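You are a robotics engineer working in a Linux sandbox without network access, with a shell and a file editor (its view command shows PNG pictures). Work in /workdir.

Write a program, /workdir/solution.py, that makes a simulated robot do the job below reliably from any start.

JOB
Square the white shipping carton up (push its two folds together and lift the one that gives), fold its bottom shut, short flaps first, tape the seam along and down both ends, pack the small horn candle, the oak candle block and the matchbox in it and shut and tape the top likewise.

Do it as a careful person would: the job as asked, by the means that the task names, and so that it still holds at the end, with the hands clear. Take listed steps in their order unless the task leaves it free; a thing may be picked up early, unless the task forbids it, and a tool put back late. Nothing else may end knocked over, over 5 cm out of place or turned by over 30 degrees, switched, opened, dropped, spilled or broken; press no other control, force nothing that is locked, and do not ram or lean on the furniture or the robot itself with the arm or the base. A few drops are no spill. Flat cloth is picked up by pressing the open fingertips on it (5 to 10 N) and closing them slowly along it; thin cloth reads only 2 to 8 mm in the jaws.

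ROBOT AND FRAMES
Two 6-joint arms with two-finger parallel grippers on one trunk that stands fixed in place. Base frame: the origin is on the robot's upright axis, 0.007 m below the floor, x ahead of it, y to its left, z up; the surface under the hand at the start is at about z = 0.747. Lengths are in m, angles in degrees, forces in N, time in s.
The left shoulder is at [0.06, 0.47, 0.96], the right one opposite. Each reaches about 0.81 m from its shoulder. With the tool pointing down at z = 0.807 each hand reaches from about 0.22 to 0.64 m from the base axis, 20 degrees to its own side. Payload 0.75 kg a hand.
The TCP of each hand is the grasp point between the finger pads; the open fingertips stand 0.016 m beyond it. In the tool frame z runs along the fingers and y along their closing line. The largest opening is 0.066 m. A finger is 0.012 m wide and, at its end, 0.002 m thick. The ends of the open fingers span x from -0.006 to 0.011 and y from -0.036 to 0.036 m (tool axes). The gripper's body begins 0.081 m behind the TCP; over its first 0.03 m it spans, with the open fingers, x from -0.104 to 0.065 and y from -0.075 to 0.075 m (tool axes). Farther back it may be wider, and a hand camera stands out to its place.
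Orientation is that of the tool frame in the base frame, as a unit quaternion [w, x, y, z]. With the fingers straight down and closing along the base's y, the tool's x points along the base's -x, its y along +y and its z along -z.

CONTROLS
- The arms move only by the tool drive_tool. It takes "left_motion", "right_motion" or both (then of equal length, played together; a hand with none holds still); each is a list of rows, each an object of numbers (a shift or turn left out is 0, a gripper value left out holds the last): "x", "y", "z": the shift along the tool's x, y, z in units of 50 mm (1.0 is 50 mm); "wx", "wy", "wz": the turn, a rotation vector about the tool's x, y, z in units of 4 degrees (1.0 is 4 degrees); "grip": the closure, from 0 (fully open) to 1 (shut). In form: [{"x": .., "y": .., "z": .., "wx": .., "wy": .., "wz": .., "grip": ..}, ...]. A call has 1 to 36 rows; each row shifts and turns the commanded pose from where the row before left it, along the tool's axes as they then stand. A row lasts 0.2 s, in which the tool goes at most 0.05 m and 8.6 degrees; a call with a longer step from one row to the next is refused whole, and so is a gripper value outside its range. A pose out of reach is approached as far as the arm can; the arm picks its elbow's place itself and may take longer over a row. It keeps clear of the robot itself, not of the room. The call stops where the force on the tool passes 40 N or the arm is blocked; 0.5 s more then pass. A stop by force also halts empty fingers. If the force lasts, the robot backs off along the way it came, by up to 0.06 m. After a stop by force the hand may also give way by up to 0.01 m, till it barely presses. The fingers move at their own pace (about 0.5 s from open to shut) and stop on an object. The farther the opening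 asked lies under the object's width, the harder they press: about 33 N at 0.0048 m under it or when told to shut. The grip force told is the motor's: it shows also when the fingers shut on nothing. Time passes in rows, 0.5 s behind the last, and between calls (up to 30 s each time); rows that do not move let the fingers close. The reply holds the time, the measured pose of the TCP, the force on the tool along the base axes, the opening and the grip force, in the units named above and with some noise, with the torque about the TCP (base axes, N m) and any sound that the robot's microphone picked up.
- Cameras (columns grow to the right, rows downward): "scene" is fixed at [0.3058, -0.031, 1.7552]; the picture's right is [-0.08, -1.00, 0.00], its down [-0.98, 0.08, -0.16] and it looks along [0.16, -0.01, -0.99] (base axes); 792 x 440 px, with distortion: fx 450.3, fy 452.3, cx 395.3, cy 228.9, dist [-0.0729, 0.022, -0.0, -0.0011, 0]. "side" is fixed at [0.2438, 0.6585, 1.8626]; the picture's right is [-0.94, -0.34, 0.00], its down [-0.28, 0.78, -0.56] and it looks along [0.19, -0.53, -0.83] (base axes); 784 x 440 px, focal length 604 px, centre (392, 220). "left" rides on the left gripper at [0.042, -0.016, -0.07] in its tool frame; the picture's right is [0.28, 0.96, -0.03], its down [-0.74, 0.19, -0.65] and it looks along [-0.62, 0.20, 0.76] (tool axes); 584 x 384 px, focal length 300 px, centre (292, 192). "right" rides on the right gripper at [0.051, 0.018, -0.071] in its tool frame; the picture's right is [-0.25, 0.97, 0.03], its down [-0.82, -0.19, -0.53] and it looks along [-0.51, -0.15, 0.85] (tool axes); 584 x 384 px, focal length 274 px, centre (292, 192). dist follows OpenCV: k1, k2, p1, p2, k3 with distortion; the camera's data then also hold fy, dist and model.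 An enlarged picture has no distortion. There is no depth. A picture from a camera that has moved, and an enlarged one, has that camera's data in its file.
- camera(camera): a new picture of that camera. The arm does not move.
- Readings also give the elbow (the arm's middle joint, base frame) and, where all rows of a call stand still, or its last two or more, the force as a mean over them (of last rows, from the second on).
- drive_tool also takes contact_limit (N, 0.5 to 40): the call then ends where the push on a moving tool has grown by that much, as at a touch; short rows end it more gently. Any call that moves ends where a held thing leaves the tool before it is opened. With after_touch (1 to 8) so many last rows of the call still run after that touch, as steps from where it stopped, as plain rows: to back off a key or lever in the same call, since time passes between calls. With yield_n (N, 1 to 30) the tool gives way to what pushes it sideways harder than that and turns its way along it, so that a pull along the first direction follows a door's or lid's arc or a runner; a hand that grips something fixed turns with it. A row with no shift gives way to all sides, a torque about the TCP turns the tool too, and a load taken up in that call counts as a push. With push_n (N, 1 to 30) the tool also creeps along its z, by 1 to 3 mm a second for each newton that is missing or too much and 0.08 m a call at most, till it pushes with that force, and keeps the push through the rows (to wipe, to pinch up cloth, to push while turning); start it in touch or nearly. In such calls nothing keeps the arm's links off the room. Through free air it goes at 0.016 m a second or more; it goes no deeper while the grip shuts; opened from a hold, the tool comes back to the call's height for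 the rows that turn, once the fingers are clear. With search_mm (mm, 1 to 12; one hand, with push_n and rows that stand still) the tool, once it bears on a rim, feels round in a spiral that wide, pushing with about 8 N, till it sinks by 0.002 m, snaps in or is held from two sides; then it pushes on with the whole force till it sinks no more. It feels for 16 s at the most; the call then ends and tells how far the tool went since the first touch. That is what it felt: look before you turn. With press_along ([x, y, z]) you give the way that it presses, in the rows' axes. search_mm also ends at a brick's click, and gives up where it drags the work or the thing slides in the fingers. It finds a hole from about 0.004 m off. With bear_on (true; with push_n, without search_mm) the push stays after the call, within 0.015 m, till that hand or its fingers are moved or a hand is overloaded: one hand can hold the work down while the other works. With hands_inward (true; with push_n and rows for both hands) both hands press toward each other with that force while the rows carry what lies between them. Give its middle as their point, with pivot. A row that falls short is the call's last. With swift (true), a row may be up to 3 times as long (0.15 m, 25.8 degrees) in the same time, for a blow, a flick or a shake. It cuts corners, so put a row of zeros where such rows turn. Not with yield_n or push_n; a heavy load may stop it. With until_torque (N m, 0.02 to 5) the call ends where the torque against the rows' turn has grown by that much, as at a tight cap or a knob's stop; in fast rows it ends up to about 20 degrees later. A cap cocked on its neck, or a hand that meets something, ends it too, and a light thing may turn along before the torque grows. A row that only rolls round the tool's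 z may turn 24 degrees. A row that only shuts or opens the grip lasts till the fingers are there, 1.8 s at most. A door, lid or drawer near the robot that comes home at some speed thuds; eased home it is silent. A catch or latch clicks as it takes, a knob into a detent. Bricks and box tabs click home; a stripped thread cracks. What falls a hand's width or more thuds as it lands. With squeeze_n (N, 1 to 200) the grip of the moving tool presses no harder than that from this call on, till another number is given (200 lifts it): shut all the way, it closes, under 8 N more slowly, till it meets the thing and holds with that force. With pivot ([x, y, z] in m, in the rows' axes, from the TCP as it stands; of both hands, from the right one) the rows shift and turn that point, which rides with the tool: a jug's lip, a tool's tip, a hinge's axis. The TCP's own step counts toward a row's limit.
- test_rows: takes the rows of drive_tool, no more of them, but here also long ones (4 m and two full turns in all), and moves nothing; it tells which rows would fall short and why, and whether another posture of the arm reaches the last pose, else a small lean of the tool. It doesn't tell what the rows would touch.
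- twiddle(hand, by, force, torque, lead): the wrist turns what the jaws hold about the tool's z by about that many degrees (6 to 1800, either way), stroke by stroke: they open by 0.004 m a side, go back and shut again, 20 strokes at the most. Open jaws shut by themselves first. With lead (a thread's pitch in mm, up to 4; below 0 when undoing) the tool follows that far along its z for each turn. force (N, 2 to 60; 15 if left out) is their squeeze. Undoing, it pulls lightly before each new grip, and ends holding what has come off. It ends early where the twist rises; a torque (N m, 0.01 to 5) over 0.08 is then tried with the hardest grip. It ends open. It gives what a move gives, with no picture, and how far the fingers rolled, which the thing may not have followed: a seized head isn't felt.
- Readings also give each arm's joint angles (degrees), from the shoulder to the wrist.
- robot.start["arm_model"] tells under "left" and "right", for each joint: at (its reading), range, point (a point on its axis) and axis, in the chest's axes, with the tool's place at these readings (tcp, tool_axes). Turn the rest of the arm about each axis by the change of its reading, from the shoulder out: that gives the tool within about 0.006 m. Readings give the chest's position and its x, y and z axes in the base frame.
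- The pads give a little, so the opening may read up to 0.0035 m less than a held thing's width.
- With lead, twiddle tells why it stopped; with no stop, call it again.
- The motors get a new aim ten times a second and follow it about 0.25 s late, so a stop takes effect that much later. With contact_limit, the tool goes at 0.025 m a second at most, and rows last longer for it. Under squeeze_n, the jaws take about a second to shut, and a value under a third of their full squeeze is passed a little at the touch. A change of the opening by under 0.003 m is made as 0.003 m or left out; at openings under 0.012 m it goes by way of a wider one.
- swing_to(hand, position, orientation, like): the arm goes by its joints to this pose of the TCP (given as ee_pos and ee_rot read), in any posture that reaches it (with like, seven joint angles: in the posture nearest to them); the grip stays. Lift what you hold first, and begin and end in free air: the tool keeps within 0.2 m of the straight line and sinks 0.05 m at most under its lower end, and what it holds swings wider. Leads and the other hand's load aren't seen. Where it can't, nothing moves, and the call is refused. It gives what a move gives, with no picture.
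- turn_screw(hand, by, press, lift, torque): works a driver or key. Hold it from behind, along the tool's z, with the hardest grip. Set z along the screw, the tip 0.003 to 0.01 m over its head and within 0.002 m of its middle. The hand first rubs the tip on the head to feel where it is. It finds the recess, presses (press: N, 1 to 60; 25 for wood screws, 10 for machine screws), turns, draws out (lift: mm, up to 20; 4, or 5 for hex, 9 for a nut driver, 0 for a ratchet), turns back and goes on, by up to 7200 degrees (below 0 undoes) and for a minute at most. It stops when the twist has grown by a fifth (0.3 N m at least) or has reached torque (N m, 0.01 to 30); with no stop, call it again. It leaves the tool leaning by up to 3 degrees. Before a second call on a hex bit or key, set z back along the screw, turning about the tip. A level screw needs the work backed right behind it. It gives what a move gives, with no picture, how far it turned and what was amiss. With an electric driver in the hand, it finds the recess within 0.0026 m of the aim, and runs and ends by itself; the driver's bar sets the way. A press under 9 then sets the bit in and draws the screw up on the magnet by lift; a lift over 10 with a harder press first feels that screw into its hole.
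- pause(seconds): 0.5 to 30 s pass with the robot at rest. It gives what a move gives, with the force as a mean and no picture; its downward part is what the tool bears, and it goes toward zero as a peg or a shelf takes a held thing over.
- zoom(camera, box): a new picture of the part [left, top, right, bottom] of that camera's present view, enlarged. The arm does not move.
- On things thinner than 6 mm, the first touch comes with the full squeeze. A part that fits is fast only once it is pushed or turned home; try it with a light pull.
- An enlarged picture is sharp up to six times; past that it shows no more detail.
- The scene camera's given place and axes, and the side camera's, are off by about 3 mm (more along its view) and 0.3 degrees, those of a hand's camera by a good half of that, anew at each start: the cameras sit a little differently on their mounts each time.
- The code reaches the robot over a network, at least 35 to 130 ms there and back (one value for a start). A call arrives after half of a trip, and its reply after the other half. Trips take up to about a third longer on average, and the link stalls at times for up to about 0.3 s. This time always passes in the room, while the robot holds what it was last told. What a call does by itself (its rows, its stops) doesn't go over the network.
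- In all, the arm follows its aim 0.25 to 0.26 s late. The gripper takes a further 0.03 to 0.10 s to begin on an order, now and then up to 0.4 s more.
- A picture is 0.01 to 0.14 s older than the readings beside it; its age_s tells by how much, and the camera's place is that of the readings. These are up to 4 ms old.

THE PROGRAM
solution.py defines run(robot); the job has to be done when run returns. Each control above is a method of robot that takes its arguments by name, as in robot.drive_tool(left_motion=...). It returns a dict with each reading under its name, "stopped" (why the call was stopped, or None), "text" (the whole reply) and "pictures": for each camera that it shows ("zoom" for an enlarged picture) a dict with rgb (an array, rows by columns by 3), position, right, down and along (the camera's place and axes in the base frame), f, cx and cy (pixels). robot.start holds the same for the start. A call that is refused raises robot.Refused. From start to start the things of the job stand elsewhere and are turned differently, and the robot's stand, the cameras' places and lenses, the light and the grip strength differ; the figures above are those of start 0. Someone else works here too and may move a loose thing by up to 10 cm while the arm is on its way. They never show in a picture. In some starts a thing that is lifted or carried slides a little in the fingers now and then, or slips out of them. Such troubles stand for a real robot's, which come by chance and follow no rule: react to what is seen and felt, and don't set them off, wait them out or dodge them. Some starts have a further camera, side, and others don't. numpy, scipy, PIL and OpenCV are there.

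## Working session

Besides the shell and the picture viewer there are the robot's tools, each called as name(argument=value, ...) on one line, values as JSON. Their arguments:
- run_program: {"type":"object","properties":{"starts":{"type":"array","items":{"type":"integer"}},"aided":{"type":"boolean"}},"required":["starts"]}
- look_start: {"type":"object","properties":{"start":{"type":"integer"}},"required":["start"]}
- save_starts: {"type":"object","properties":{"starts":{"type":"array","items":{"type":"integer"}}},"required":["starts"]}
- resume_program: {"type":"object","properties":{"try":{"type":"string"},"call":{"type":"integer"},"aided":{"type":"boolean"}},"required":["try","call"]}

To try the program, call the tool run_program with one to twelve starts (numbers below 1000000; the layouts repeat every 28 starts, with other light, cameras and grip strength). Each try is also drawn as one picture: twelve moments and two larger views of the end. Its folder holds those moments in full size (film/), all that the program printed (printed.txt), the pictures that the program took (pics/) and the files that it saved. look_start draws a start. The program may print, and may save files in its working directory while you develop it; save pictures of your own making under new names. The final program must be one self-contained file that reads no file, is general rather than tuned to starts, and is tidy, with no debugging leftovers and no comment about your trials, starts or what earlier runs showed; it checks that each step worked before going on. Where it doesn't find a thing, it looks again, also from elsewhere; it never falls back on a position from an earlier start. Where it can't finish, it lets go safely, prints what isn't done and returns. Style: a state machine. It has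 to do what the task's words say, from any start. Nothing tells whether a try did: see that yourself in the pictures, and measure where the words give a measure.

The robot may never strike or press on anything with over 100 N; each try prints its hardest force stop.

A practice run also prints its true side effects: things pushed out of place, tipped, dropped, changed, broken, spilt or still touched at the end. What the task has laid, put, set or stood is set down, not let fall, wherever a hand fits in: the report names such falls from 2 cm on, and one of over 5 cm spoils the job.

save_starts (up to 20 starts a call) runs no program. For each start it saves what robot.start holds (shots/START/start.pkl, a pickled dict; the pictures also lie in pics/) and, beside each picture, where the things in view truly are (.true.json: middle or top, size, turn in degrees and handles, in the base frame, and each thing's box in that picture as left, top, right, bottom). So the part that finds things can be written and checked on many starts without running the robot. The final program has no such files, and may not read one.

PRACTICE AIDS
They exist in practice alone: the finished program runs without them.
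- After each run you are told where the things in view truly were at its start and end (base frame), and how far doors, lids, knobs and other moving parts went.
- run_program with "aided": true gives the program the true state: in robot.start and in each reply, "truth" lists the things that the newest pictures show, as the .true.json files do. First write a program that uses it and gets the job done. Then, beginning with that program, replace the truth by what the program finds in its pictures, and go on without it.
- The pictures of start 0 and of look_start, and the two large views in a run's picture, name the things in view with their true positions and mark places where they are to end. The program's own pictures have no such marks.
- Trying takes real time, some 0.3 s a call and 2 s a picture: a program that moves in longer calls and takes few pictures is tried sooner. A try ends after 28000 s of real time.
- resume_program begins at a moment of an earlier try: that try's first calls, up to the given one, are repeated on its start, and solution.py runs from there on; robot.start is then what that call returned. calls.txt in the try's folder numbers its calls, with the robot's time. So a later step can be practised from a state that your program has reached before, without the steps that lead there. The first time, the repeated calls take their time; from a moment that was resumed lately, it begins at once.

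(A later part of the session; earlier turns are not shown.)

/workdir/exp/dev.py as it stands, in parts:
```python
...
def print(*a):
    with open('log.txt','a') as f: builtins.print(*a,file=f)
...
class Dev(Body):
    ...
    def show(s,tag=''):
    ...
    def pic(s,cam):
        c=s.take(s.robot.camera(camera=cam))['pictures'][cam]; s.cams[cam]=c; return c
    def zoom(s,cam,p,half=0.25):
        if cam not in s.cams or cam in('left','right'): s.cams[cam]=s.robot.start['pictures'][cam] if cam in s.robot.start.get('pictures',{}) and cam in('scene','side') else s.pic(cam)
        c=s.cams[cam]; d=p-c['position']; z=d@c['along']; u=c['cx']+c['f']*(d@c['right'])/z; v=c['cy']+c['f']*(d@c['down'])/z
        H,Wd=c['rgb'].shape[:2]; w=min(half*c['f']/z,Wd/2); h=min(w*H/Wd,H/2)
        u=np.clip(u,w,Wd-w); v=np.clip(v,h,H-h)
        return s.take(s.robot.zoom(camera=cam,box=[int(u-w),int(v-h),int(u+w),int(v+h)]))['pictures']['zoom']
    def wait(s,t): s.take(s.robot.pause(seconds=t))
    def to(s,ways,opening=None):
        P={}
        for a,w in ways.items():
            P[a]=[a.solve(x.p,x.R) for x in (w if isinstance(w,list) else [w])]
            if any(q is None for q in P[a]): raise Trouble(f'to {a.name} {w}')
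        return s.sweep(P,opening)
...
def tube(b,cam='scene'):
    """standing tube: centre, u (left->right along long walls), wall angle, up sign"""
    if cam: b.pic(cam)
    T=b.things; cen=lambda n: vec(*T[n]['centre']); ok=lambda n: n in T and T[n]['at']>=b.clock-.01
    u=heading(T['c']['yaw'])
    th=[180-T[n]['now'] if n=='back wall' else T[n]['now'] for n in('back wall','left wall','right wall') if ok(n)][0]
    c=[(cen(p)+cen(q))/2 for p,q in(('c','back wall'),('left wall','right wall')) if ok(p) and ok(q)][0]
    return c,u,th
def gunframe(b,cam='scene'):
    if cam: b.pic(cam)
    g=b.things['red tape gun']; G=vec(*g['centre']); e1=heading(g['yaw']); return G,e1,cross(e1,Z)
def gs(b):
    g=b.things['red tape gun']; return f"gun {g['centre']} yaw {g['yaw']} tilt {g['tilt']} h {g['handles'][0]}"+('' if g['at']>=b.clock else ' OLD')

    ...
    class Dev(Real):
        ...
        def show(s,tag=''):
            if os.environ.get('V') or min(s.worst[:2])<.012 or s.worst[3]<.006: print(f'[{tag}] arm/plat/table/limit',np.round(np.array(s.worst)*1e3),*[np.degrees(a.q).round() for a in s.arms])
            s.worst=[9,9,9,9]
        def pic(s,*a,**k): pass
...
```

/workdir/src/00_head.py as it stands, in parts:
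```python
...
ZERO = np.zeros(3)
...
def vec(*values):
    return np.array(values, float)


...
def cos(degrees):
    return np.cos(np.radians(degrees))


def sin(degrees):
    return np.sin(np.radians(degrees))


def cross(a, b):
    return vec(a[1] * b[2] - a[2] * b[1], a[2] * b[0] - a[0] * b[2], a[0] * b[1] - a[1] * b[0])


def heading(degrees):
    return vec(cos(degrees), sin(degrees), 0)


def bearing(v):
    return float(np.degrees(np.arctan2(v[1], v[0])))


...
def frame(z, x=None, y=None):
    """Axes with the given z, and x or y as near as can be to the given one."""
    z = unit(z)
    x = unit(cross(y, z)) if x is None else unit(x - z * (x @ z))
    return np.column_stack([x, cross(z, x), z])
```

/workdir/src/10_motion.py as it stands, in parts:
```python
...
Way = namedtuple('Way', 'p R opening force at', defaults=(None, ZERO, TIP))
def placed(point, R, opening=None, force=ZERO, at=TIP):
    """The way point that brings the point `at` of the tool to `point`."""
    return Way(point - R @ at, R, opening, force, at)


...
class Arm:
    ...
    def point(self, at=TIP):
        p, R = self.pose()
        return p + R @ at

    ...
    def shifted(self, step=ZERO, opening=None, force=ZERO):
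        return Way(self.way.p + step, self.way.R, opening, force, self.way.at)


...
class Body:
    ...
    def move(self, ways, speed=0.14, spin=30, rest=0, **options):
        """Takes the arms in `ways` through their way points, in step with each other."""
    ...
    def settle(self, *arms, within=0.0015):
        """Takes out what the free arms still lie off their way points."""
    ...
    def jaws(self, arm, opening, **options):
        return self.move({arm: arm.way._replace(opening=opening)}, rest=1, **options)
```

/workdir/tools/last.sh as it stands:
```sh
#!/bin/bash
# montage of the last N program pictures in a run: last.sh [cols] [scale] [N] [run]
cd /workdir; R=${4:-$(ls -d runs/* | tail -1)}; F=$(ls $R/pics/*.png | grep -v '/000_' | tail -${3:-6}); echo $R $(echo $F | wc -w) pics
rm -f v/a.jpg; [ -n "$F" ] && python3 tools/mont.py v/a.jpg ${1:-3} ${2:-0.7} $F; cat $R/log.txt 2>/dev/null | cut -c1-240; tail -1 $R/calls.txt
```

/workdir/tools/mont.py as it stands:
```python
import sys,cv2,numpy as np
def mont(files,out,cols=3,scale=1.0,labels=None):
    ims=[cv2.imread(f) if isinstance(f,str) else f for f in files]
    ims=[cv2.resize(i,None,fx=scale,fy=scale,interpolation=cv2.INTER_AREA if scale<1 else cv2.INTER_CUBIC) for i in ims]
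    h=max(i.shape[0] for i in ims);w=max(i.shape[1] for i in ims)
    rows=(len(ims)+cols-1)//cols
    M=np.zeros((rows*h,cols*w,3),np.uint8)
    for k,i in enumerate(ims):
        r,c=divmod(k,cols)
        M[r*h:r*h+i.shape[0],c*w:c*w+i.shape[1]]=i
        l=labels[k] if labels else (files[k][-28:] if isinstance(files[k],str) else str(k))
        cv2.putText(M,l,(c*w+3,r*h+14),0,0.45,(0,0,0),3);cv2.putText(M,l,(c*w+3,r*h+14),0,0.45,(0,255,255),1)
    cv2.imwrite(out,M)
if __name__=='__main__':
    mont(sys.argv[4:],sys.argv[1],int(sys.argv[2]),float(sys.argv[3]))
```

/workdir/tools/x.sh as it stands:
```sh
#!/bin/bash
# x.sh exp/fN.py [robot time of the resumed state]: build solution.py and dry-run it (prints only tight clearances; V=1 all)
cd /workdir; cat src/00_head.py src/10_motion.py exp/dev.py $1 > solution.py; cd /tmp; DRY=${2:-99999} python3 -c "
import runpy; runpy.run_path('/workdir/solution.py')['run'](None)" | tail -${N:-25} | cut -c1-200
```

```bash
cd /workdir && ls runs | tail -8 && ls runs/028_start72 runs/028_start72/pics && tools/last.sh 3 0.6 6 runs/028_start72 && cat exp/f12.py && cat runs/023_start72/log.txt | cut -c1-240
```

```text
021_start72
022_start72
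023_start72
024_start72
025_start72
026_start72
027_start72
028_start72
runs/028_start72:
calls.txt
film
film.png
log.txt
pics
printed.txt
solution.py
state.pkl

runs/028_start72/pics:
207_zoom.json
207_zoom.png
208_scene.json
208_scene.png
209_scene.json
209_scene.png
212_scene.json
212_scene.png
217_zoom.json
217_zoom.png
222_zoom.json
222_zoom.png
227_zoom.json
227_zoom.png
runs/028_start72 6 pics
[start] t=358.6 L e=[ 0  1 -4] r=0.5 F=[-8  8 -6] w=0 R e=[-2 -1  1] r=0.5 F=[ 0  1 -4] w=0 | c=[0.32, -0.052, 0.874] -86 90 btf=2 lbf=90 ltf=-1 lw=88 rbf=90 
[pre] t=361.7 L e=[-2  1 -1] r=0.3 F=[-6 10 -1] w=0 R e=[-1  0  4] r=0.2 F=[1 0 3] w=0 | c=[0.32, -0.052, 0.874] -86 90 btf=2 lbf=90 ltf=-1 lw=88 rbf=90 
[touch] t=362.7 L e=[-4 -2 -2] r=0.7 F=[-9 11 -1] w=0 R e=[ 5 -3 -2] r=0.4 F=[16 10  2] w=0 | c=[0.324, -0.052, 0.874] -87 90 bbf=2 btf=2 fbf=2 lbf=90 ltf=-1 lw=88 rbf=90 
[f10] t=363.9 L e=[ 1  0 -2] r=0.1 F=[-13  10  -2] w=0 R e=[ 3 -2 -2] r=0.3 F=[18  8  2] w=0 | c=[0.323, -0.042, 0.874] -95 90 bbf=11 fbf=14 lbf=90 ltf=-1 lw=92 rbf=90 
[f20] t=364.9 L e=[-5 -2 -2] r=0.7 F=[-13   9  -1] w=0 R e=[ 6 -3 -2] r=0.7 F=[17  7  2] w=0 | c=[0.319, -0.039, 0.874] -97 90 bbf=14 fbf=20 lbf=90 ltf=-1 lw=92 rbf=90 
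[f30] t=365.8 L e=[-10  -4  -1] r=1.2 F=[-14  10   1] w=0 R e=[ 8 -5  0] r=0.8 F=[15  6  2] w=0 | c=[0.319, -0.039, 0.874] -97 90 bbf=21 fbf=26 lbf=90 ltf=-1 lw=92 rbf=90 
[f45] t=367.1 L e=[-4  0  0] r=0.4 F=[-11   9   4] w=0 R e=[12 -9 -1] r=1.2 F=[16  7  3] w=0 | c=[0.312, -0.038, 0.874] -97 90 bbf=28 btf=-1 fbf=50 ftf=5 lbf=90 ltf=-1 lw=92 rbf=90 
[f60] t=368.3 L e=[ 7  8 -6] r=1.3 F=[-8  8  2] w=0 R e=[ -4   1 -11] r=1.8 F=[10  8  0] w=0 | c=[0.263, -0.003, 0.874] -124 90 bbf=11 btf=-1 fbf=43 ftf=1 lbf=90 ltf=-1 lw=92 rbf=90 
[f75] t=369.5 L e=[ 3  4 -3] r=0.6 F=[ 0 -1  6] w=0 R e=[ -1  -2 -11] r=1.5 F=[12  7 -1] w=0 | c=[0.26, 0.0, 0.874] -125 90 bbf=11 fbf=51 ftf=1 lbf=90 ltf=-1 lw=92 rbf=90 
[f90] t=370.7 L e=[ 2  2 -1] r=0.4 F=[ 2 -2  8] w=0 R e=[ 1 -3 -6] r=0.8 F=[ 0 -1  2] w=0 | c=[0.259, 0.0, 0.874] -125 90 bbf=11 fbf=60 ftf=2 lbf=90 ltf=-1 lw=92 rbf=90 
[rel] t=388.7 L e=[-1  1 -1] r=0.3 F=[  9 -11   0] w=0 R e=[ 1 -1  0] r=0.2 F=[-11  -7  -2] w=0 | c=[0.262, -0.009, 0.874] -129 90 bbf=11 fbf=32 ftf=1 lbf=90 ltf=-1 lw=92 rbf=90 
[end] t=390.1 L e=[ 0 -1 -3] r=0.3 F=[ 7 -8  1] w=0 R e=[ 3 -3  1] r=0.2 F=[11  6  2] w=0 | c=[0.262, -0.009, 0.874] -129 90 bbf=11 fbf=32 ftf=1 lbf=90 ltf=-1 lw=92 rbf=90 
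183 390.1 s zoom
ROL=vec(-.1795,-.034,.011)
def main(robot):
    b=Dev(robot,16); L,Rr=b.arms; T=vec(.004,0,.016)
    O,u,a=b.cframe(); RL=frame(-Z*cos(40)+heading(-50)*sin(40),x=-Z); PL=O+u*.17-a*.04+Z*.013
    b.to({L:placed(PL+Z*.05,RL,at=T),Rr:Way(vec(.42,-.44,.99),frame(-Z,y=Y))}); b.move({L:[placed(PL+Z*.005,RL,at=T),placed(PL+Z*.003,RL,at=T,force=-Z*12)]})
    G,e1,e2=gunframe(b)
    P=G-e1*.042+e2*.017-Z*.005; R=frame(-Z,x=-e1)
    b.to({Rr:placed(P+Z*.1,R,at=T)},.05); b.move({Rr:placed(P,R,at=T)},speed=.08); b.jaws(Rr,0); b.show('grip'); Rr.load=(4.5,vec(-.058,.012,.011))
    b.move({Rr:Rr.shifted(Z*.15)},speed=.06); b.pic('scene'); print(gs(b)); b.show('lifted')
    s=-X
    def w(x,h,th,F=0): return placed(vec(x,-.21,.760+.012+h),frame(Y,x=Z*cos(th)-s*sin(th)),force=-Z*F,at=ROL)
    def look(tag):
        b.zoom('side',Rr.point(ROL),.13); b.zoom('scene',Rr.point(ROL),.2); b.show(tag); print('   ',gs(b),(Rr.point(vec(.004+.052,0,.011))).round(3))
    b.move({Rr:[w(.55,.15,-80),w(.52,.04,-30)]}); look('above')
    b.move({Rr:[w(.52,0,-30),w(.52,0,-30,5)]},speed=.04); b.show('down')
    b.move({Rr:w(.44,0,-30,5)},speed=.04); look('rolled')
    b.move({Rr:w(.41,.03,-30)},speed=.04); look('lifted')
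    b.move({Rr:[w(.39,0,-30),w(.37,0,-30,5)]},speed=.04); b.show('down')
    b.move({Rr:w(.37,0,10,5)},speed=.06); look('10')
    b.move({Rr:w(.37,0,45,5)},speed=.06); look('45')
    b.move({Rr:w(.35,.04,45)},speed=.04); look('off')
[start] t=358.6 L e=[ 0  1 -4] r=0.5 F=[-8  8 -6] w=0 R e=[-2 -1  1] r=0.5 F=[ 0  1 -4] w=0 | c=[0.32, -0.052, 0.874] -86 90 btf=2 lbf=90 ltf=-1 lw=88 rbf=90 
[pre] t=365.4 L e=[ 0 -1  0] r=0.4 F=[ 1 -2  4] w=30 R e=[3 0 2] r=0.3 F=[1 0 4] w=30 | c=[0.32, -0.052, 0.874] -86 90 btf=2 lbf=90 ltf=-1 lw=88 rbf=90 
[L10] t=367.9 L e=[-5 -1 -2] r=0.7 F=[-9 10 -2] w=30 R e=[ 3 -3  0] r=0.4 F=[-12  -7   0] w=2 | c=[0.322, -0.053, 0.874] -86 90 fbf=1 lbf=90 ltf=-1 lw=88 rbf=90 
[L30] t=369.2 L e=[-13  -5   1] r=1.2 F=[-11   9   0] w=30 R e=[ 7 -7  0] r=0.9 F=[-10  -6   0] w=2 | c=[0.329, -0.055, 0.874] -88 90 btf=1 fbf=7 lbf=90 ltf=-1 lw=88 rbf=90 
[L60] t=370.8 L e=[-23 -14   3] r=2.2 F=[-14   8   5] w=31 R e=[ 13 -12   0] r=1.8 F=[-6 -7 -1] w=3 | c=[0.339, -0.058, 0.874] -91 90 bbf=3 btf=1 fbf=11 ftf=-2 lbf=90 ltf=-1 lw=91 rbf=90 
[L90] t=372.4 L e=[-29 -18   3] r=3.3 F=[-6 -3 12] w=31 R e=[ 17 -15   0] r=2.4 F=[-6 -6  0] w=3 | c=[0.348, -0.06, 0.874] -93 90 bbf=5 btf=1 fbf=5 ftf=-6 lbf=90 ltf=-1 lw=92 rbf=90 
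[back] t=373.4 L e=[-13  -8   4] r=1.7 F=[  4 -10  11] w=30 R e=[ 16 -13   2] r=2.2 F=[-2 -3  1] w=3 | c=[0.345, -0.054, 0.876] -92 90 bbf=4 btf=-2 fbf=3 ftf=-1 lbf=90 ltf=-1 lw=89 rbf=90 
[R10] t=375.5 L e=[-16  -7   3] r=2.1 F=[-2 -3 12] w=31 R e=[ 13 -11  -3] r=1.6 F=[17  6  0] w=30 | c=[0.339, -0.053, 0.876] -95 89 bbf=9 fbf=1 ftf=-2 lbf=90 ltf=-1 lw=90 rbf=90 
[R30] t=376.9 L e=[-20  -8   3] r=2.6 F=[-2 -3 13] w=32 R e=[ 19 -15   0] r=2.7 F=[18  4  2] w=31 | c=[0.333, -0.053, 0.875] -100 90 bbf=14 fbf=-3 ftf=-4 lbf=90 ltf=-1 lw=92 rbf=90 
[R60] t=378.4 L e=[-20  -8   3] r=2.8 F=[-2 -4 13] w=31 R e=[ 15 -11   6] r=2.1 F=[12  4  6] w=30 | c=[0.332, -0.053, 0.875] -101 90 bbf=48 fbf=-4 ftf=-4 lbf=90 ltf=-1 lw=92 rbf=90 
[R90] t=380.0 L e=[-20  -8   3] r=2.8 F=[-2 -4 12] w=31 R e=[11 -8  1] r=1.3 F=[ 4 -2  8] w=30 | c=[0.332, -0.053, 0.875] -101 90 bbf=90 fbf=-4 ftf=-4 lbf=90 ltf=-1 lw=92 rbf=90 
[held] t=395.7 L e=[-20  -8   3] r=2.7 F=[-2 -5 11] w=31 R e=[11 -8  1] r=1.3 F=[ 4 -2  8] w=30 | c=[0.332, -0.053, 0.875] -101 90 bbf=90 fbf=-4 ftf=-4 lbf=90 ltf=-1 lw=92 rbf=90 
[rel] t=397.6 L e=[-6 -1 -3] r=0.7 F=[ 2 -3 -4] w=30 R e=[ 0  0 -1] r=0.4 F=[ 0  0 -5] w=30 | c=[0.345, -0.032, 0.874] -113 90 bbf=53 lbf=90 ltf=-1 lw=91 rbf=90 
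[gripped] t=404.0 L e=[ 0 -1  0] r=0.3 F=[ 9 -8  3] w=50 R e=[ 1 -1  0] r=0.2 F=[1 0 4] w=22 | c=[0.345, -0.032, 0.874] -113 90 bbf=53 lbf=90 ltf=-1 lw=91 rbf=90 
{'name': 'red tape gun', 'centre': [0.469, -0.414, 0.777], 'size': [0.307, 0.125, 0.058], 'yaw': 24.0, 'tilt': 0, 'foot_top_z': [0.748, 0.806], 'handles': [[0.39, -0.468, 0.777]], 'at': 404.0}
[lifted] t=406.5 L e=[ 0 -1  0] r=0.3 F=[10 -7  3] w=50 R e=[-3 -2 -5] r=1.2 F=[  1   0 -10] w=22 | c=[0.345, -0.032, 0.874] -113 90 bbf=53 lbf=90 ltf=-1 lw=91 rbf=90 
{'name': 'red tape gun', 'centre': [0.466, -0.415, 0.844], 'size': [0.307, 0.125, 0.058], 'yaw': 24.0, 'tilt': 29, 'foot_top_z': [0.744, 0.944], 'handles': [[0.398, -0.464, 0.89]], 'at': 406.5} [ 0.4253 -0.4516  0.8661]
[lifted] t=410.7 L e=[ 0 -1  0] r=0.3 F=[ 8 -8  3] w=50 R e=[-1 -2 -2] r=1.0 F=[ 0 -1 -1] w=22 | c=[0.345, -0.032, 0.874] -113 90 bbf=53 lbf=90 ltf=-1 lw=91 rbf=90 
{'name': 'red tape gun', 'centre': [0.466, -0.415, 0.972], 'size': [0.307, 0.125, 0.058], 'yaw': 24.0, 'tilt': 35, 'foot_top_z': [0.86, 1.084], 'handles': [[0.403, -0.462, 1.026]], 'at': 410.7} [ 0.4271 -0.4513  0.9995]
{'name': 'red tape gun', 'centre': [0.466, -0.415, 0.971], 'size': [0.307, 0.125, 0.058], 'yaw': 24.0, 'tilt': 35, 'foot_top_z': [0.859, 1.084], 'handles': [[0.403, -0.462, 1.025]], 'at': 421.3} [ 0.4273 -0.4514  0.9987]
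```

View /workdir/v/a.jpg

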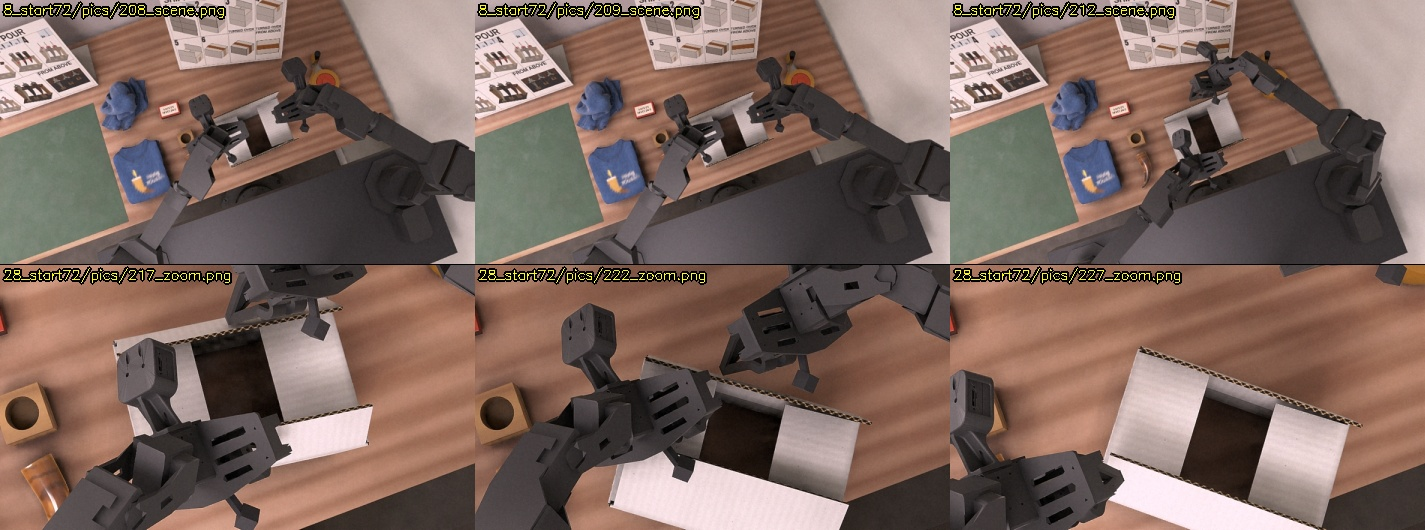

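View /workdir/start0/pics/000_side.png

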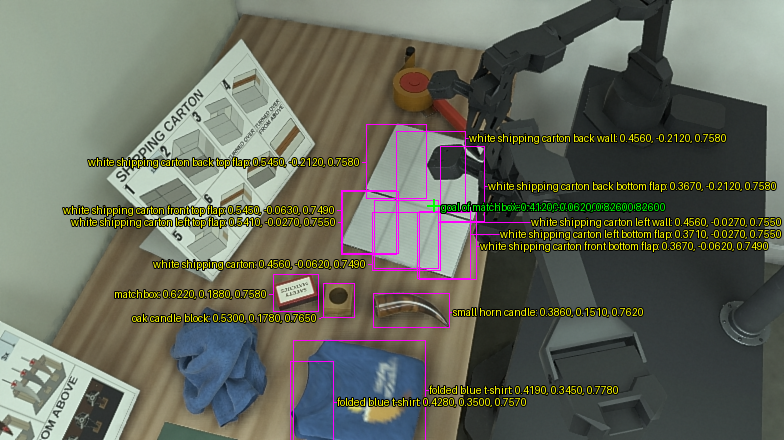

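```bash
cd /workdir && cat > exp/g1.py <<'E'
def main(robot):
    b=Dev(robot,resume='022'); L,Rr=b.arms; L.bias*=0; Rr.bias*=0
    c,u,th=tube(b); a=cross(Z,u); y0=bearing(u)
    def grip(c,yaw,up=0):
        u=heading(yaw); return placed(c-cross(Z,u)*.077+Z*(.105+up),frame(-Z,x=u),at=M)
    b.to({L:Way(vec(.39,.25,1.08),L.way.R)}); b.to({Rr:[grip(c+u*.1,y0,.09),grip(c,y0,.06)]},.03); b.move({Rr:grip(c,y0)},speed=.08); b.jaws(Rr,0); b.pic('scene'); b.show('pinch')
    goal=vec(.41,-.04,c[2])
    b.move({Rr:[grip(c+(goal-c)*t,y0*(1-t),.004) for t in np.linspace(0,1,7)]}); b.pic('scene'); b.show('turned')
    b.jaws(Rr,.03); b.move({Rr:Rr.shifted(Z*.06)})
    c,u,th=tube(b); a=cross(Z,u); T=vec(.011,0,.016)
    if b.clock<0: c,u,a=goal,X,Y
    def ways(f,r=.06,up=0,out=0,F=0):
        W={}
        for h in b.arms:
            o=-a*h.sign; H=c+o*.075+Z*.0505; d=Z*cos(f)-o*sin(f); n=o*cos(f)+Z*sin(f)
            W[h]=placed(H+d*r+n*.004+Z*up+o*out,frame(-Z*cos(55)-o*sin(55),x=-Z),.06,at=T,force=-n*F)
        return W
    def seq(fs,**k): return {h:[ways(f,**k)[h] for f in fs] for h in b.arms}
    b.to(ways(0,up=.07,out=.05),.06); b.move(ways(0,out=.02)); b.settle(L,Rr); b.pic('scene'); b.show('pre')
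    b.move(ways(0),speed=.04); b.show('touch')
    for f in(10,20,30,45,60,75,90): 
        b.move(seq([f-5,f],F=5),speed=.05); b.show(f'f{f}')
        if f in(30,90): b.zoom('scene',c,.25)
    b.move(ways(90,F=10)); b.show('hard')
    b.wait(25)
    b.move(seq([70,50,30]),speed=.05); b.show('rel')
    b.move(ways(30,up=.05,out=.1)); b.zoom('scene',c,.25); b.show('end')
E
V=1 tools/x.sh exp/g1.py
```

```text
[pinch] arm/plat/table/limit [ 96. 189. 209.  24.] [34.  0. 87. -1. 82. 40.] [ 59.  28.  65.  -1.  86. -35.]
[turned] arm/plat/table/limit [146. 203. 210.  35.] [34.  0. 87. -1. 82. 40.] [  46.   28.   65.   -1.   87. -134.]
[pre] arm/plat/table/limit [188. 261. 209.  23.] [ 36.  18.  94.  59.  50. -88.] [ 25.  11. 105.  62.  56. -99.]
[touch] arm/plat/table/limit [148. 261. 212.  47.] [ 38.  20.  91.  58.  49. -85.] [ 28.  12. 102.  62.  54. -97.]
[f10] arm/plat/table/limit [127. 261. 212.  46.] [ 39.  21.  89.  57.  48. -84.] [ 29.  13. 101.  62.  53. -96.]
[f20] arm/plat/table/limit [106. 260. 211.  45.] [ 40.  22.  87.  57.  48. -83.] [ 31.  14. 100.  62.  52. -95.]
[f30] arm/plat/table/limit [ 87. 257. 211.  43.] [ 41.  24.  86.  57.  47. -82.] [ 32.  15.  99.  62.  51. -95.]
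[f45] arm/plat/table/limit [ 60. 252. 210.  41.] [ 42.  26.  84.  57.  46. -82.] [ 33.  17.  98.  63.  50. -95.]
[f60] arm/plat/table/limit [ 40. 245. 209.  39.] [ 43.  28.  83.  58.  44. -82.] [ 35.  19.  98.  65.  48. -96.]
[f75] arm/plat/table/limit [ 26. 237. 199.  37.] [ 44.  30.  83.  59.  43. -84.] [ 35.  21.  98.  66.  47. -98.]
[f90] arm/plat/table/limit [ 20. 228. 184.  36.] [ 44.  31.  83.  61.  42. -86.] [  36.   23.   98.   68.   46. -101.]
[hard] arm/plat/table/limit [ 20. 228. 184.  36.] [ 44.  31.  83.  61.  42. -86.] [  36.   23.   98.   68.   46. -101.]
[rel] arm/plat/table/limit [ 23. 232. 190.  36.] [ 41.  24.  86.  57.  47. -82.] [ 32.  15.  99.  62.  51. -95.]
[end] arm/plat/table/limit [137. 265. 212.  47.] [ 30.  10.  96.  55.  58. -85.] [ 18.   4. 104.  58.  65. -95.]
```

resume_program(try="022_start72", call=164, aided=true)

```text
start 72: the program ran to its end; ended at 420 s after 31 calls; force stops 0; side effects: none; picture: runs/029_start72/film.png
truly, at the start (base frame, m): white shipping carton middle [0.413, -0.042, 0.749], turned -86.0 degrees; small horn candle middle [0.347, 0.204, 0.761], turned 101.0 degrees; white shipping carton inside top [0.369, -0.044, 0.826], turned -86.0 degrees; oak candle block middle [0.468, 0.191, 0.767], turned 91.0 degrees; matchbox middle [0.601, 0.223, 0.758], turned -92.0 degrees; white shipping carton left bottom flap middle [0.326, -0.012, 0.756], turned to 0.0 degrees (shut 90.0, open 0.0); white shipping carton front bottom flap middle [0.325, -0.047, 0.749], turned to 0.0 degrees (shut 90.0, open 0.0); folded blue t-shirt middle [0.407, 0.388, 0.779], turned -87.0 degrees; white shipping carton back bottom flap middle [0.334, -0.197, 0.759], turned to 0.0 degrees (shut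 90.0, open 0.0); white shipping carton left wall middle [0.411, -0.007, 0.756], turned to 2.0 degrees (shut 90.0, open 0.0); folded blue t-shirt middle [0.417, 0.392, 0.758], turned -90.0 degrees; white shipping carton back wall middle [0.423, -0.191, 0.759], turned to 178.0 degrees (shut 90.0, open 0.0); white shipping carton left top flap middle [0.496, -0.001, 0.756], turned to 0.0 degrees (shut 90.0, open 0.0); white shipping carton front top flap middle [0.502, -0.036, 0.749], turned to 0.0 degrees (shut 90.0, open 0.0); white shipping carton back top flap middle [0.512, -0.185, 0.759], turned to 0.0 degrees (shut 90.0, open 0.0)
truly, at the end (base frame, m): white shipping carton middle [0.407, -0.125, 0.874], turned 0.0 degrees; small horn candle middle [0.347, 0.204, 0.761], turned 101.0 degrees; white shipping carton inside top [0.407, -0.048, 0.919], turned 0.0 degrees; oak candle block middle [0.468, 0.191, 0.767], turned 91.0 degrees; matchbox middle [0.601, 0.223, 0.758], turned -92.0 degrees; white shipping carton front bottom flap middle [0.407, -0.094, 0.948], turned to 53.3 degrees (shut 90.0, open 0.0); white shipping carton back bottom flap middle [0.413, -0.002, 0.948], turned to 53.3 degrees (shut 90.0, open 0.0); white shipping carton back wall middle [0.413, 0.029, 0.874], turned to 92.6 degrees (shut 90.0, open 0.0); white shipping carton left bottom flap middle [0.336, -0.05, 0.921], turned to 89.9 degrees (shut 90.0, open 0.0); white shipping carton right bottom flap middle [0.484, -0.046, 0.921], turned to 90.1 degrees (shut 90.0, open 0.0); white shipping carton left wall middle [0.298, -0.048, 0.874], turned to 87.4 degrees (shut 90.0, open 0.0); white shipping carton right wall middle [0.522, -0.048, 0.874], turned to 87.4 degrees (shut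 90.0, open 0.0); white shipping carton front top flap middle [0.407, -0.124, 0.785], turned to 0.7 degrees (shut 90.0, open 0.0); white shipping carton back top flap middle [0.413, 0.028, 0.785], turned to 0.6 degrees (shut 90.0, open 0.0); white shipping carton right top flap middle [0.521, -0.048, 0.789], turned to 0.9 degrees (shut 90.0, open 0.0); white shipping carton left top flap middle [0.297, -0.048, 0.789], turned to -1.1 degrees (shut 90.0, open 0.0)
truly, parts that move: white shipping carton left bottom flap turns from 90 (shut) to 0 (open) degrees: 0 at the start, 0 to 90.2 on the way, 89.9 at the end; white shipping carton front bottom flap turns from 90 (shut) to 0 (open) degrees: 0 at the start, -1.6 to 90.3 on the way, 53.3 at the end; white shipping carton back bottom flap turns from 90 (shut) to 0 (open) degrees: 0 at the start, 0 to 90.3 on the way, 53.3 at the end; white shipping carton left wall turns from 90 (shut) to 0 (open) degrees: 2 at the start, 2 to 87.6 on the way, 87.4 at the end; white shipping carton back wall turns from 90 (shut) to 0 (open) degrees: 178 at the start, 92.4 to 178 on the way, 92.6 at the end; white shipping carton left top flap turns from 90 (shut) to 0 (open) degrees: 0 at the start, -1.1 to 0 on the way, -1.1 at the end; white shipping carton front top flap turns from 90 (shut) to 0 (open) degrees: 0 at the start, -0.3 to 0.7 on the way, 0.7 at the end; white shipping carton back top flap turns from 90 (shut) to 0 (open) degrees: 0 at the start, 0 to 1.8 on the way, 0.6 at the end
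```

```bash
cd /workdir && tools/last.sh 3 0.6 3
```

```text
runs/029_start72 3 pics
[pinch] t=367.5 L e=[-1  0  1] r=0.6 F=[ 8 -6  5] w=0 R e=[ 0 -1 -3] r=0.3 F=[ 7 10  5] w=2 | c=[0.319, -0.052, 0.874] -86 90 btf=2 lbf=90 ltf=-1 lw=88 rbf=90 
[turned] t=372.1 L e=[-1  0  1] r=0.6 F=[ 8 -7  5] w=0 R e=[0 0 0] r=0.3 F=[-9 -8 -4] w=2 | c=[0.405, -0.12, 0.881] 0 92 fbf=-2 lbf=90 ltf=-1 lw=87 rbf=90 
[pre] t=381.0 L e=[1 0 1] r=0.2 F=[ 2 -1  5] w=60 R e=[ 0  1 -1] r=0.2 F=[0 0 4] w=60 | c=[0.405, -0.124, 0.874] 0 90 fbf=-1 lbf=90 ltf=-1 lw=87 rbf=90 
[touch] t=382.2 L e=[ 2  4 -4] r=0.6 F=[-9 10 -2] w=60 R e=[ 2 -4 -1] r=0.3 F=[-8 -6  0] w=60 | c=[0.405, -0.124, 0.874] 0 90 bbf=4 fbf=3 lbf=90 ltf=-1 lw=87 rbf=90 
[f10] t=383.4 L e=[ 1  2 -2] r=0.5 F=[-9 13  0] w=60 R e=[ 1 -2 -1] r=0.2 F=[ -7 -10   1] w=60 | c=[0.405, -0.124, 0.874] 0 90 bbf=14 fbf=13 lbf=90 ltf=-1 lw=87 rbf=90 
[f20] t=384.4 L e=[ 2  3 -3] r=0.5 F=[-7 13  1] w=60 R e=[ 2 -3  0] r=0.4 F=[ -7 -10   0] w=60 | c=[0.405, -0.124, 0.874] 0 90 bbf=22 fbf=20 lbf=90 ltf=-1 lw=87 rbf=90 
[f30] t=385.3 L e=[ 2  3 -4] r=0.4 F=[-8 13  1] w=60 R e=[ 2 -3 -1] r=0.2 F=[ -6 -11   3] w=60 | c=[0.405, -0.124, 0.874] 0 90 bbf=31 fbf=29 lbf=90 ltf=-1 lw=87 rbf=90 
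[f45] t=386.4 L e=[ 2  3 -4] r=0.6 F=[-8 13  2] w=60 R e=[ 2 -2 -3] r=0.4 F=[-6 -9  5] w=60 | c=[0.405, -0.124, 0.874] 0 90 bbf=45 fbf=45 lbf=90 ltf=-1 lw=87 rbf=90 
[f60] t=387.4 L e=[ 2  4 -4] r=0.6 F=[-8 12  5] w=60 R e=[ 2 -3 -3] r=0.2 F=[-7 -9  3] w=60 | c=[0.405, -0.124, 0.874] 0 90 bbf=60 fbf=60 lbf=90 ltf=-1 lw=87 rbf=90 
[f75] t=388.3 L e=[ 2  4 -5] r=0.6 F=[-8 12  3] w=60 R e=[ 3 -3 -2] r=0.2 F=[-1 -5  7] w=60 | c=[0.405, -0.124, 0.874] 0 90 bbf=77 fbf=75 lbf=90 ltf=-1 lw=88 rbf=90 
[f90] t=389.3 L e=[-1  0 -3] r=0.4 F=[ 2 -2  7] w=60 R e=[ 0 -1 -3] r=0.2 F=[2 1 9] w=60 | c=[0.405, -0.124, 0.874] 0 90 bbf=90 fbf=90 lbf=90 ltf=-1 lw=88 rbf=90 
[hard] t=390.5 L e=[-1 -1 -3] r=0.2 F=[-1  0 14] w=60 R e=[ 0 -1 -3] r=0.1 F=[ 2  0 12] w=60 | c=[0.405, -0.124, 0.874] 0 90 bbf=90 fbf=90 lbf=90 ltf=-1 lw=88 rbf=90 
[rel] t=418.5 L e=[-2 -3 -3] r=0.4 F=[ 9 -9 -3] w=60 R e=[ 2 -1 -2] r=0.2 F=[ 9  6 -1] w=60 | c=[0.407, -0.125, 0.874] 0 90 bbf=53 fbf=53 lbf=90 ltf=-1 lw=87 rbf=90 
[end] t=419.8 L e=[-3 -1  0] r=0.2 F=[10 -5  1] w=60 R e=[3 2 0] r=0.3 F=[ 7  3 -1] w=60 | c=[0.407, -0.125, 0.874] 0 90 bbf=53 fbf=53 lbf=90 ltf=-1 lw=87 rbf=90 
195 419.9 s zoom
```

View /workdir/v/a.jpg

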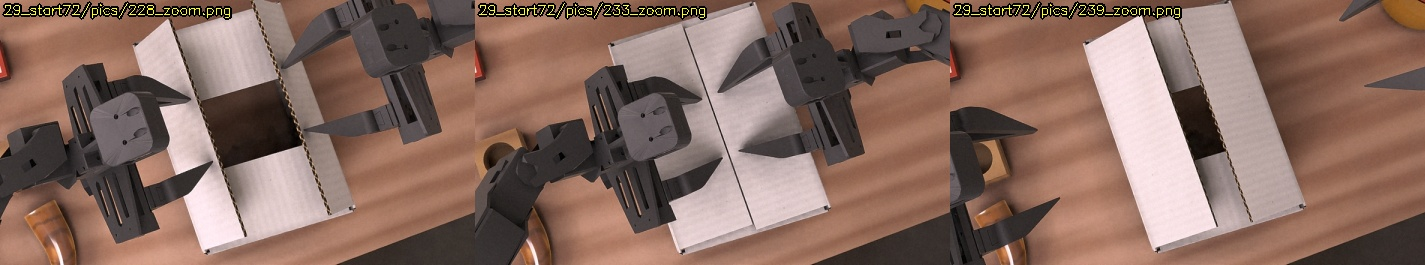

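```bash
cd /workdir
ls runs/027*/pics runs/026*/pics | tr '\n' ' '; python3 tools/mont.py v/a.jpg 2 0.8 $(ls runs/027*/pics/*zoom.png | sed -n '1p;3p')
```

```text
runs/026_start72/pics: 000_left.json 000_left.png 000_right.json 000_right.png 000_scene.json 000_scene.png 000_side.json 000_side.png 004_scene.json 004_scene.png 010_scene.json 010_scene.png 016_scene.json 016_scene.png 022_scene.json 022_scene.png 028_scene.json 028_scene.png 034_scene.json 034_scene.png 040_scene.json 040_scene.png 048_scene.json 048_scene.png 056_scene.json 056_scene.png 062_scene.json 062_scene.png 068_scene.json 068_scene.png 074_scene.json 074_scene.png  runs/027_start72/pics: 000_left.json 000_left.png 000_right.json 000_right.png 000_scene.json 000_scene.png 000_side.json 000_side.png 006_scene.json 006_scene.png 012_scene.json 012_scene.png 015_zoom.json 015_zoom.png 016_zoom.json 016_zoom.png 019_zoom.json 019_zoom.png 020_zoom.json 020_zoom.png 023_zoom.json 023_zoom.png 024_zoom.json 024_zoom.png 028_zoom.json 028_zoom.png 029_zoom.json 029_zoom.png 031_zoom.json 031_zoom.png 032_zoom.json 032_zoom.png 034_zoom.json 034_zoom.png 035_zoom.json 035_zoom.png 
```

View /workdir/v/a.jpg

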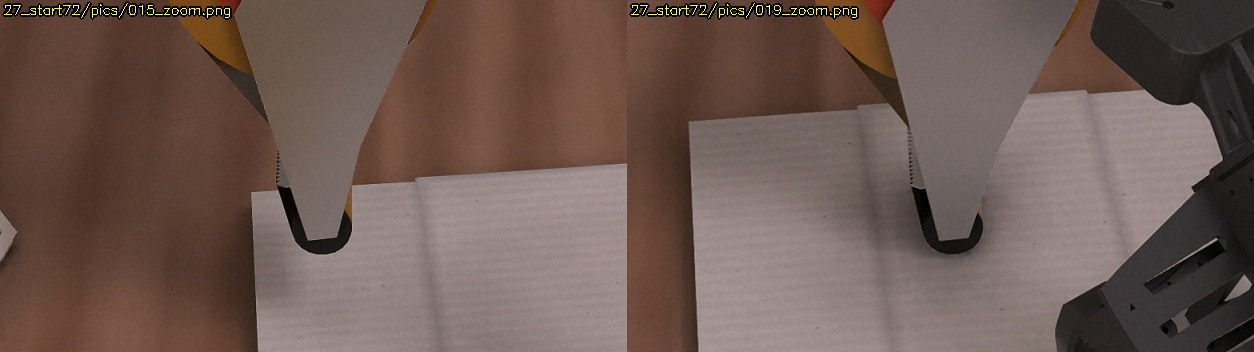

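```bash
cd /workdir && ls -t v | head -40 | tr '\n' ' '; for r in runs/00[1-9]* runs/01[0-1]* runs/024* runs/025*; do echo $r $(ls $r/pics/*.png | grep -v /000_ | wc -l); done
```

```text
a.jpg b.jpg runs/003_start2 5
runs/004_start2 3
runs/005_start2 5
runs/006_start18 9
runs/007_start24 8
runs/008_start24 4
runs/009_start24 6
runs/010_start39 46
runs/010_start44 46
runs/010_start72 46
runs/011_start72 9
runs/024_start72 1
runs/025_start72 2
```

```bash
cd /workdir && cat >> exp/dev.py <<'E'

ROL=vec(-.1795,-.034,.011)
def gunballs():
    g=[(x,17,0,17) for x in range(-140,-20,24)]+[(35+29*cos(t),-10+29*sin(t),0,27) for t in range(0,360,45)]+[(141.5,51,z,12) for z in(-14,0,14)]+[(118,32,z,14) for z in(-12,12)]+[(92,30,0,25),(55,45,0,20)]
    return np.array([(4-(a+42),17-b,11-c,r) for a,b,c,r in g])/1e3
E
cat > exp/g2.py <<'E'
def main(robot):
    b=Dev(robot,resume='029'); L,Rr=b.arms; T=vec(.004,0,.016)
    c,u,th=tube(b); a=cross(Z,u); top=c+Z*.0545; s=-u; b.mem.update(c=c,u=u)
    G,e1,e2=gunframe(b); b.zoom('side',G,.17); print(gs(b))
    P=G-e1*.042+e2*.017-Z*.005; R=frame(-Z,x=-e1)
    b.to({Rr:[placed(P+Z*.25,R,at=T),placed(P+Z*.1,R,at=T)]},.05); b.pic('right'); b.move({Rr:placed(P,R,at=T)},speed=.08); b.jaws(Rr,0); b.show('grip'); Rr.load=(4.5,vec(-.058,.012,.011)); Rr.held=gunballs()
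    b.move({Rr:Rr.shifted(Z*.2)},speed=.06); b.pic('scene'); print(gs(b)); b.show('lifted')
    def w(p,th,F=ZERO): return placed(p,frame(a,x=Z*cos(th)-s*sin(th)),force=F,at=ROL)
    def look(tag):
        b.zoom('side',Rr.point(ROL),.16); b.pic('right'); b.show(tag); print('   ',gs(b),((Rr.point(ROL)-top)*1e3).round())
    E=top+u*.114
    b.move({Rr:[w(E+u*.1-a*.12+Z*.05,-60),w(E+u*.04-Z*.055,0)]}); b.settle(Rr); b.show('hover')
    RL=frame(-Z*cos(40)+heading(-20)*sin(40),x=-Z); TL=vec(.011,0,.016); PL=top+s*.04
    b.to({L:placed(PL+Z*.07,RL,at=TL)},.066); b.settle(L); b.show('L above')
    b.move({L:[placed(PL+Z*.03,RL,at=TL),placed(PL+Z*.015,RL,at=TL,force=-Z*12),placed(PL,RL,at=TL,force=-Z*20)]},speed=.04); b.show('L press')
    b.move({Rr:[w(E+u*.012-Z*.055,5),w(E+u*.012-Z*.055,5,s*3)]},speed=.04); look('wall')
    b.move({Rr:w(E+u*.012,5,s*3)},speed=.04); b.show('up')
    b.move({Rr:[w(E+(u*cos(k)+Z*sin(k))*.012,5,-(u*cos(k)*3+Z*sin(k)*8)) for k in(30,60,90)]},speed=.03); look('edge')
    b.move({Rr:w(E+s*.07+Z*.012,-10,-Z*10)},speed=.04); look('top')
E
V=1 tools/x.sh exp/g2.py
```

```text
gun [0.469, -0.413, 0.777] yaw 24.0 tilt 0 h [0.39, -0.467, 0.777]
[grip] arm/plat/table/limit [303. 208.  24.  35.] [ 31.  11.  95.  55.  57. -84.] [  4.  25. 113.  -1.  42. -19.]
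gun [0.469, -0.413, 0.777] yaw 24.0 tilt 0 h [0.39, -0.467, 0.777]
[lifted] arm/plat/table/limit [438. 163.  15.  44.] [ 31.  11.  95.  55.  57. -84.] [  4.   6.  97.  -1.  77. -20.]
[hover] arm/plat/table/limit [187. 218. 115.  13.] [ 31.  11.  95.  55.  57. -84.] [22. 54. 42. 91. 69. 83.]
[L above] arm/plat/table/limit [145. 229. 115.  34.] [ 69.  33.  60. -36.  63.  59.] [22. 54. 42. 91. 69. 83.]
[L press] arm/plat/table/limit [158. 169. 115.  32.] [ 69.  35.  69. -40.  54.  67.] [22. 54. 42. 91. 69. 83.]
[wall] arm/plat/table/limit [146. 169. 114.  14.] [ 69.  35.  69. -40.  54.  67.] [22. 51. 50. 93. 69. 84.]
    gun [0.469, -0.413, 0.777] yaw 24.0 tilt 0 h [0.39, -0.467, 0.777] [126.  -0. -55.]
[up] arm/plat/table/limit [137. 169. 122.  16.] [ 69.  35.  69. -40.  54.  67.] [22. 49. 43. 90. 68. 93.]
[edge] arm/plat/table/limit [125. 169. 175.  19.] [ 69.  35.  69. -40.  54.  67.] [23. 45. 48. 90. 68. 92.]
    gun [0.469, -0.413, 0.777] yaw 24.0 tilt 0 h [0.39, -0.467, 0.777] [114.   0.  12.]
[top] arm/plat/table/limit [ 53. 169. 181.  24.] [ 69.  35.  69. -40.  54.  67.] [29. 21. 87. 99. 64. 59.]
    gun [0.469, -0.413, 0.777] yaw 24.0 tilt 0 h [0.39, -0.467, 0.777] [44.  0. 12.]
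```

resume_program(try="029_start72", call=195, aided=true)

```text
start 72: the program ran to its end; ended at 456 s after 28 calls; force stops 0; side effects: order box back bottom is still touched; order box front bottom is still touched; order gun is still touched; picture: runs/030_start72/film.png
truly, at the start (base frame, m): white shipping carton middle [0.413, -0.042, 0.749], turned -86.0 degrees; small horn candle middle [0.347, 0.204, 0.761], turned 101.0 degrees; white shipping carton inside top [0.369, -0.044, 0.826], turned -86.0 degrees; oak candle block middle [0.468, 0.191, 0.767], turned 91.0 degrees; matchbox middle [0.601, 0.223, 0.758], turned -92.0 degrees; white shipping carton left bottom flap middle [0.326, -0.012, 0.756], turned to 0.0 degrees (shut 90.0, open 0.0); white shipping carton front bottom flap middle [0.325, -0.047, 0.749], turned to 0.0 degrees (shut 90.0, open 0.0); folded blue t-shirt middle [0.407, 0.388, 0.779], turned -87.0 degrees; white shipping carton back bottom flap middle [0.334, -0.197, 0.759], turned to 0.0 degrees (shut 90.0, open 0.0); white shipping carton left wall middle [0.411, -0.007, 0.756], turned to 2.0 degrees (shut 90.0, open 0.0); folded blue t-shirt middle [0.417, 0.392, 0.758], turned -90.0 degrees; white shipping carton back wall middle [0.423, -0.191, 0.759], turned to 178.0 degrees (shut 90.0, open 0.0); white shipping carton left top flap middle [0.496, -0.001, 0.756], turned to 0.0 degrees (shut 90.0, open 0.0); white shipping carton front top flap middle [0.502, -0.036, 0.749], turned to 0.0 degrees (shut 90.0, open 0.0); white shipping carton back top flap middle [0.512, -0.185, 0.759], turned to 0.0 degrees (shut 90.0, open 0.0)
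truly, at the end (base frame, m): white shipping carton middle [0.409, -0.128, 0.874], turned 1.0 degrees; small horn candle middle [0.347, 0.204, 0.761], turned 101.0 degrees; white shipping carton inside top [0.407, -0.051, 0.919], turned 1.0 degrees; oak candle block middle [0.468, 0.191, 0.767], turned 91.0 degrees; matchbox middle [0.601, 0.223, 0.758], turned -92.0 degrees; white shipping carton left bottom flap middle [0.337, -0.055, 0.921], turned to 90.0 degrees (shut 90.0, open 0.0); white shipping carton front bottom flap middle [0.408, -0.09, 0.925], turned to 90.3 degrees (shut 90.0, open 0.0); white shipping carton back bottom flap middle [0.413, -0.013, 0.925], turned to 90.3 degrees (shut 90.0, open 0.0); red tape gun middle [0.518, -0.065, 1.06], turned -4.0 degrees; white shipping carton left wall middle [0.299, -0.054, 0.874], turned to 87.4 degrees (shut 90.0, open 0.0); white shipping carton back wall middle [0.412, 0.025, 0.874], turned to 92.6 degrees (shut 90.0, open 0.0); white shipping carton right bottom flap middle [0.484, -0.048, 0.921], turned to 90.1 degrees (shut 90.0, open 0.0); white shipping carton left top flap middle [0.298, -0.054, 0.789], turned to -1.1 degrees (shut 90.0, open 0.0); white shipping carton right wall middle [0.523, -0.049, 0.874], turned to 87.4 degrees (shut 90.0, open 0.0); white shipping carton back top flap middle [0.412, 0.024, 0.785], turned to 1.7 degrees (shut 90.0, open 0.0); white shipping carton right top flap middle [0.522, -0.049, 0.789], turned to 0.9 degrees (shut 90.0, open 0.0)
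truly, parts that move: white shipping carton left bottom flap turns from 90 (shut) to 0 (open) degrees: 0 at the start, 0 to 90.2 on the way, 90 at the end; white shipping carton front bottom flap turns from 90 (shut) to 0 (open) degrees: 0 at the start, -1.6 to 90.3 on the way, 90.3 at the end; white shipping carton back bottom flap turns from 90 (shut) to 0 (open) degrees: 0 at the start, 0 to 90.3 on the way, 90.3 at the end; white shipping carton left wall turns from 90 (shut) to 0 (open) degrees: 2 at the start, 2 to 87.6 on the way, 87.4 at the end; white shipping carton back wall turns from 90 (shut) to 0 (open) degrees: 178 at the start, 92.4 to 178 on the way, 92.6 at the end; white shipping carton left top flap turns from 90 (shut) to 0 (open) degrees: 0 at the start, -1.1 to 0 on the way, -1.1 at the end; white shipping carton front top flap turns from 90 (shut) to 0 (open) degrees: 0 at the start, -0.3 to 0.7 on the way, 0.7 at the end; white shipping carton back top flap turns from 90 (shut) to 0 (open) degrees: 0 at the start, 0 to 1.8 on the way, 1.7 at the end
```

```bash
cd /workdir && tools/last.sh 2 0.8 6; R=$(ls -d runs/*|tail -1); python3 tools/mont.py v/b.jpg 2 0.9 $(ls $R/pics/*zoom.png | tail -4 | head -1) $(ls $R/pics/*right.png | tail -4 | head -1)
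```

```text
runs/030_start72 6 pics
gun [0.469, -0.413, 0.777] yaw 24.0 tilt 0 h [0.39, -0.467, 0.777]
[grip] t=427.9 L e=[-4 -1 -1] r=0.2 F=[ 8 -6 -1] w=60 R e=[-1  0 -2] r=0.2 F=[3 1 4] w=22 | c=[0.407, -0.125, 0.874] 0 90 bbf=53 fbf=53 lbf=90 ltf=-1 lw=87 rbf=90 
gun [0.469, -0.412, 0.976] yaw 24.0 tilt 1 h [0.391, -0.466, 0.977]
[lifted] t=431.9 L e=[-4 -1 -1] r=0.2 F=[ 9 -5  0] w=60 R e=[ 0  0 -2] r=0.7 F=[ 2  1 -9] w=22 | c=[0.407, -0.125, 0.874] 0 90 bbf=53 fbf=53 lbf=90 ltf=-1 lw=87 rbf=90 
[hover] t=439.4 L e=[-4 -1 -1] r=0.2 F=[ 8 -6 -1] w=60 R e=[ 1  0 -2] r=0.6 F=[-21  -9  -4] w=22 | c=[0.407, -0.125, 0.874] 0 90 bbf=53 fbf=53 lbf=90 ltf=-1? lw=87 rbf=90 
[L above] t=444.8 L e=[-1 -2  0] r=0.3 F=[0 0 1] w=66 R e=[ 1  0 -2] r=0.6 F=[-22  -8  -5] w=22 | c=[0.409, -0.13, 0.874] 1 90 bbf=53 fbf=53 lbf=90 ltf=-1 lw=87 rbf=90 
[L press] t=447.3 L e=[-3 -2 -3] r=0.4 F=[ 2 -9 25] w=65 R e=[ 1  0 -2] r=0.6 F=[-21 -10  -4] w=22 | c=[0.409, -0.128, 0.874] 1 90 bbf=90 btf=2 fbf=90 lbf=90 ltf=-1 lw=87 rbf=90 
[wall] t=448.9 L e=[-3 -2 -3] r=0.2 F=[ 1 -9 24] w=66 R e=[  4   0 -12] r=1.4 F=[17  5 -8] w=22 | c=[0.409, -0.128, 0.874] 1 90 bbf=90 btf=2 fbf=90 lbf=90 ltf=-1 lw=87 rbf=90 
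    gun [0.602, -0.051, 0.995] yaw -175.0 tilt 89 h [0.594, -0.05, 1.09] [127.  -2. -67.]
[up] t=451.0 L e=[-3 -2 -3] r=0.2 F=[  3 -10  24] w=66 R e=[  4   2 -15] r=1.8 F=[  6   1 -10] w=22 | c=[0.409, -0.128, 0.874] 1 90 bbf=90 btf=2 fbf=90 lbf=90 ltf=-1 lw=87 rbf=90 
[edge] t=452.2 L e=[-3 -2 -3] r=0.2 F=[ 3 -9 24] w=66 R e=[ 11  -1 -32] r=2.8 F=[26 10 -5] w=22 | c=[0.409, -0.128, 0.874] 1 90 bbf=90 btf=2 fbf=90 lbf=90 ltf=-1 lw=87 rbf=90 
    gun [0.598, -0.053, 1.042] yaw -152.0 tilt 88 h [0.588, -0.049, 1.137] [124.  -9. -20.]
  ! 455.9 heard: rip
[top] t=455.9 L e=[-3 -2 -3] r=0.2 F=[ 2 -9 24] w=66 R e=[ 27 -13 -32] r=4.5 F=[20  5 -6] w=26 | c=[0.409, -0.128, 0.874] 1 90 bbf=90 btf=2 fbf=90 lbf=90 ltf=-1 lw=87 rbf=90 
    gun [0.518, -0.065, 1.06] yaw -4.0 tilt 89 h [0.461, -0.062, 1.136] [ 72. -25. -21.]
223 456.0 s camera
```

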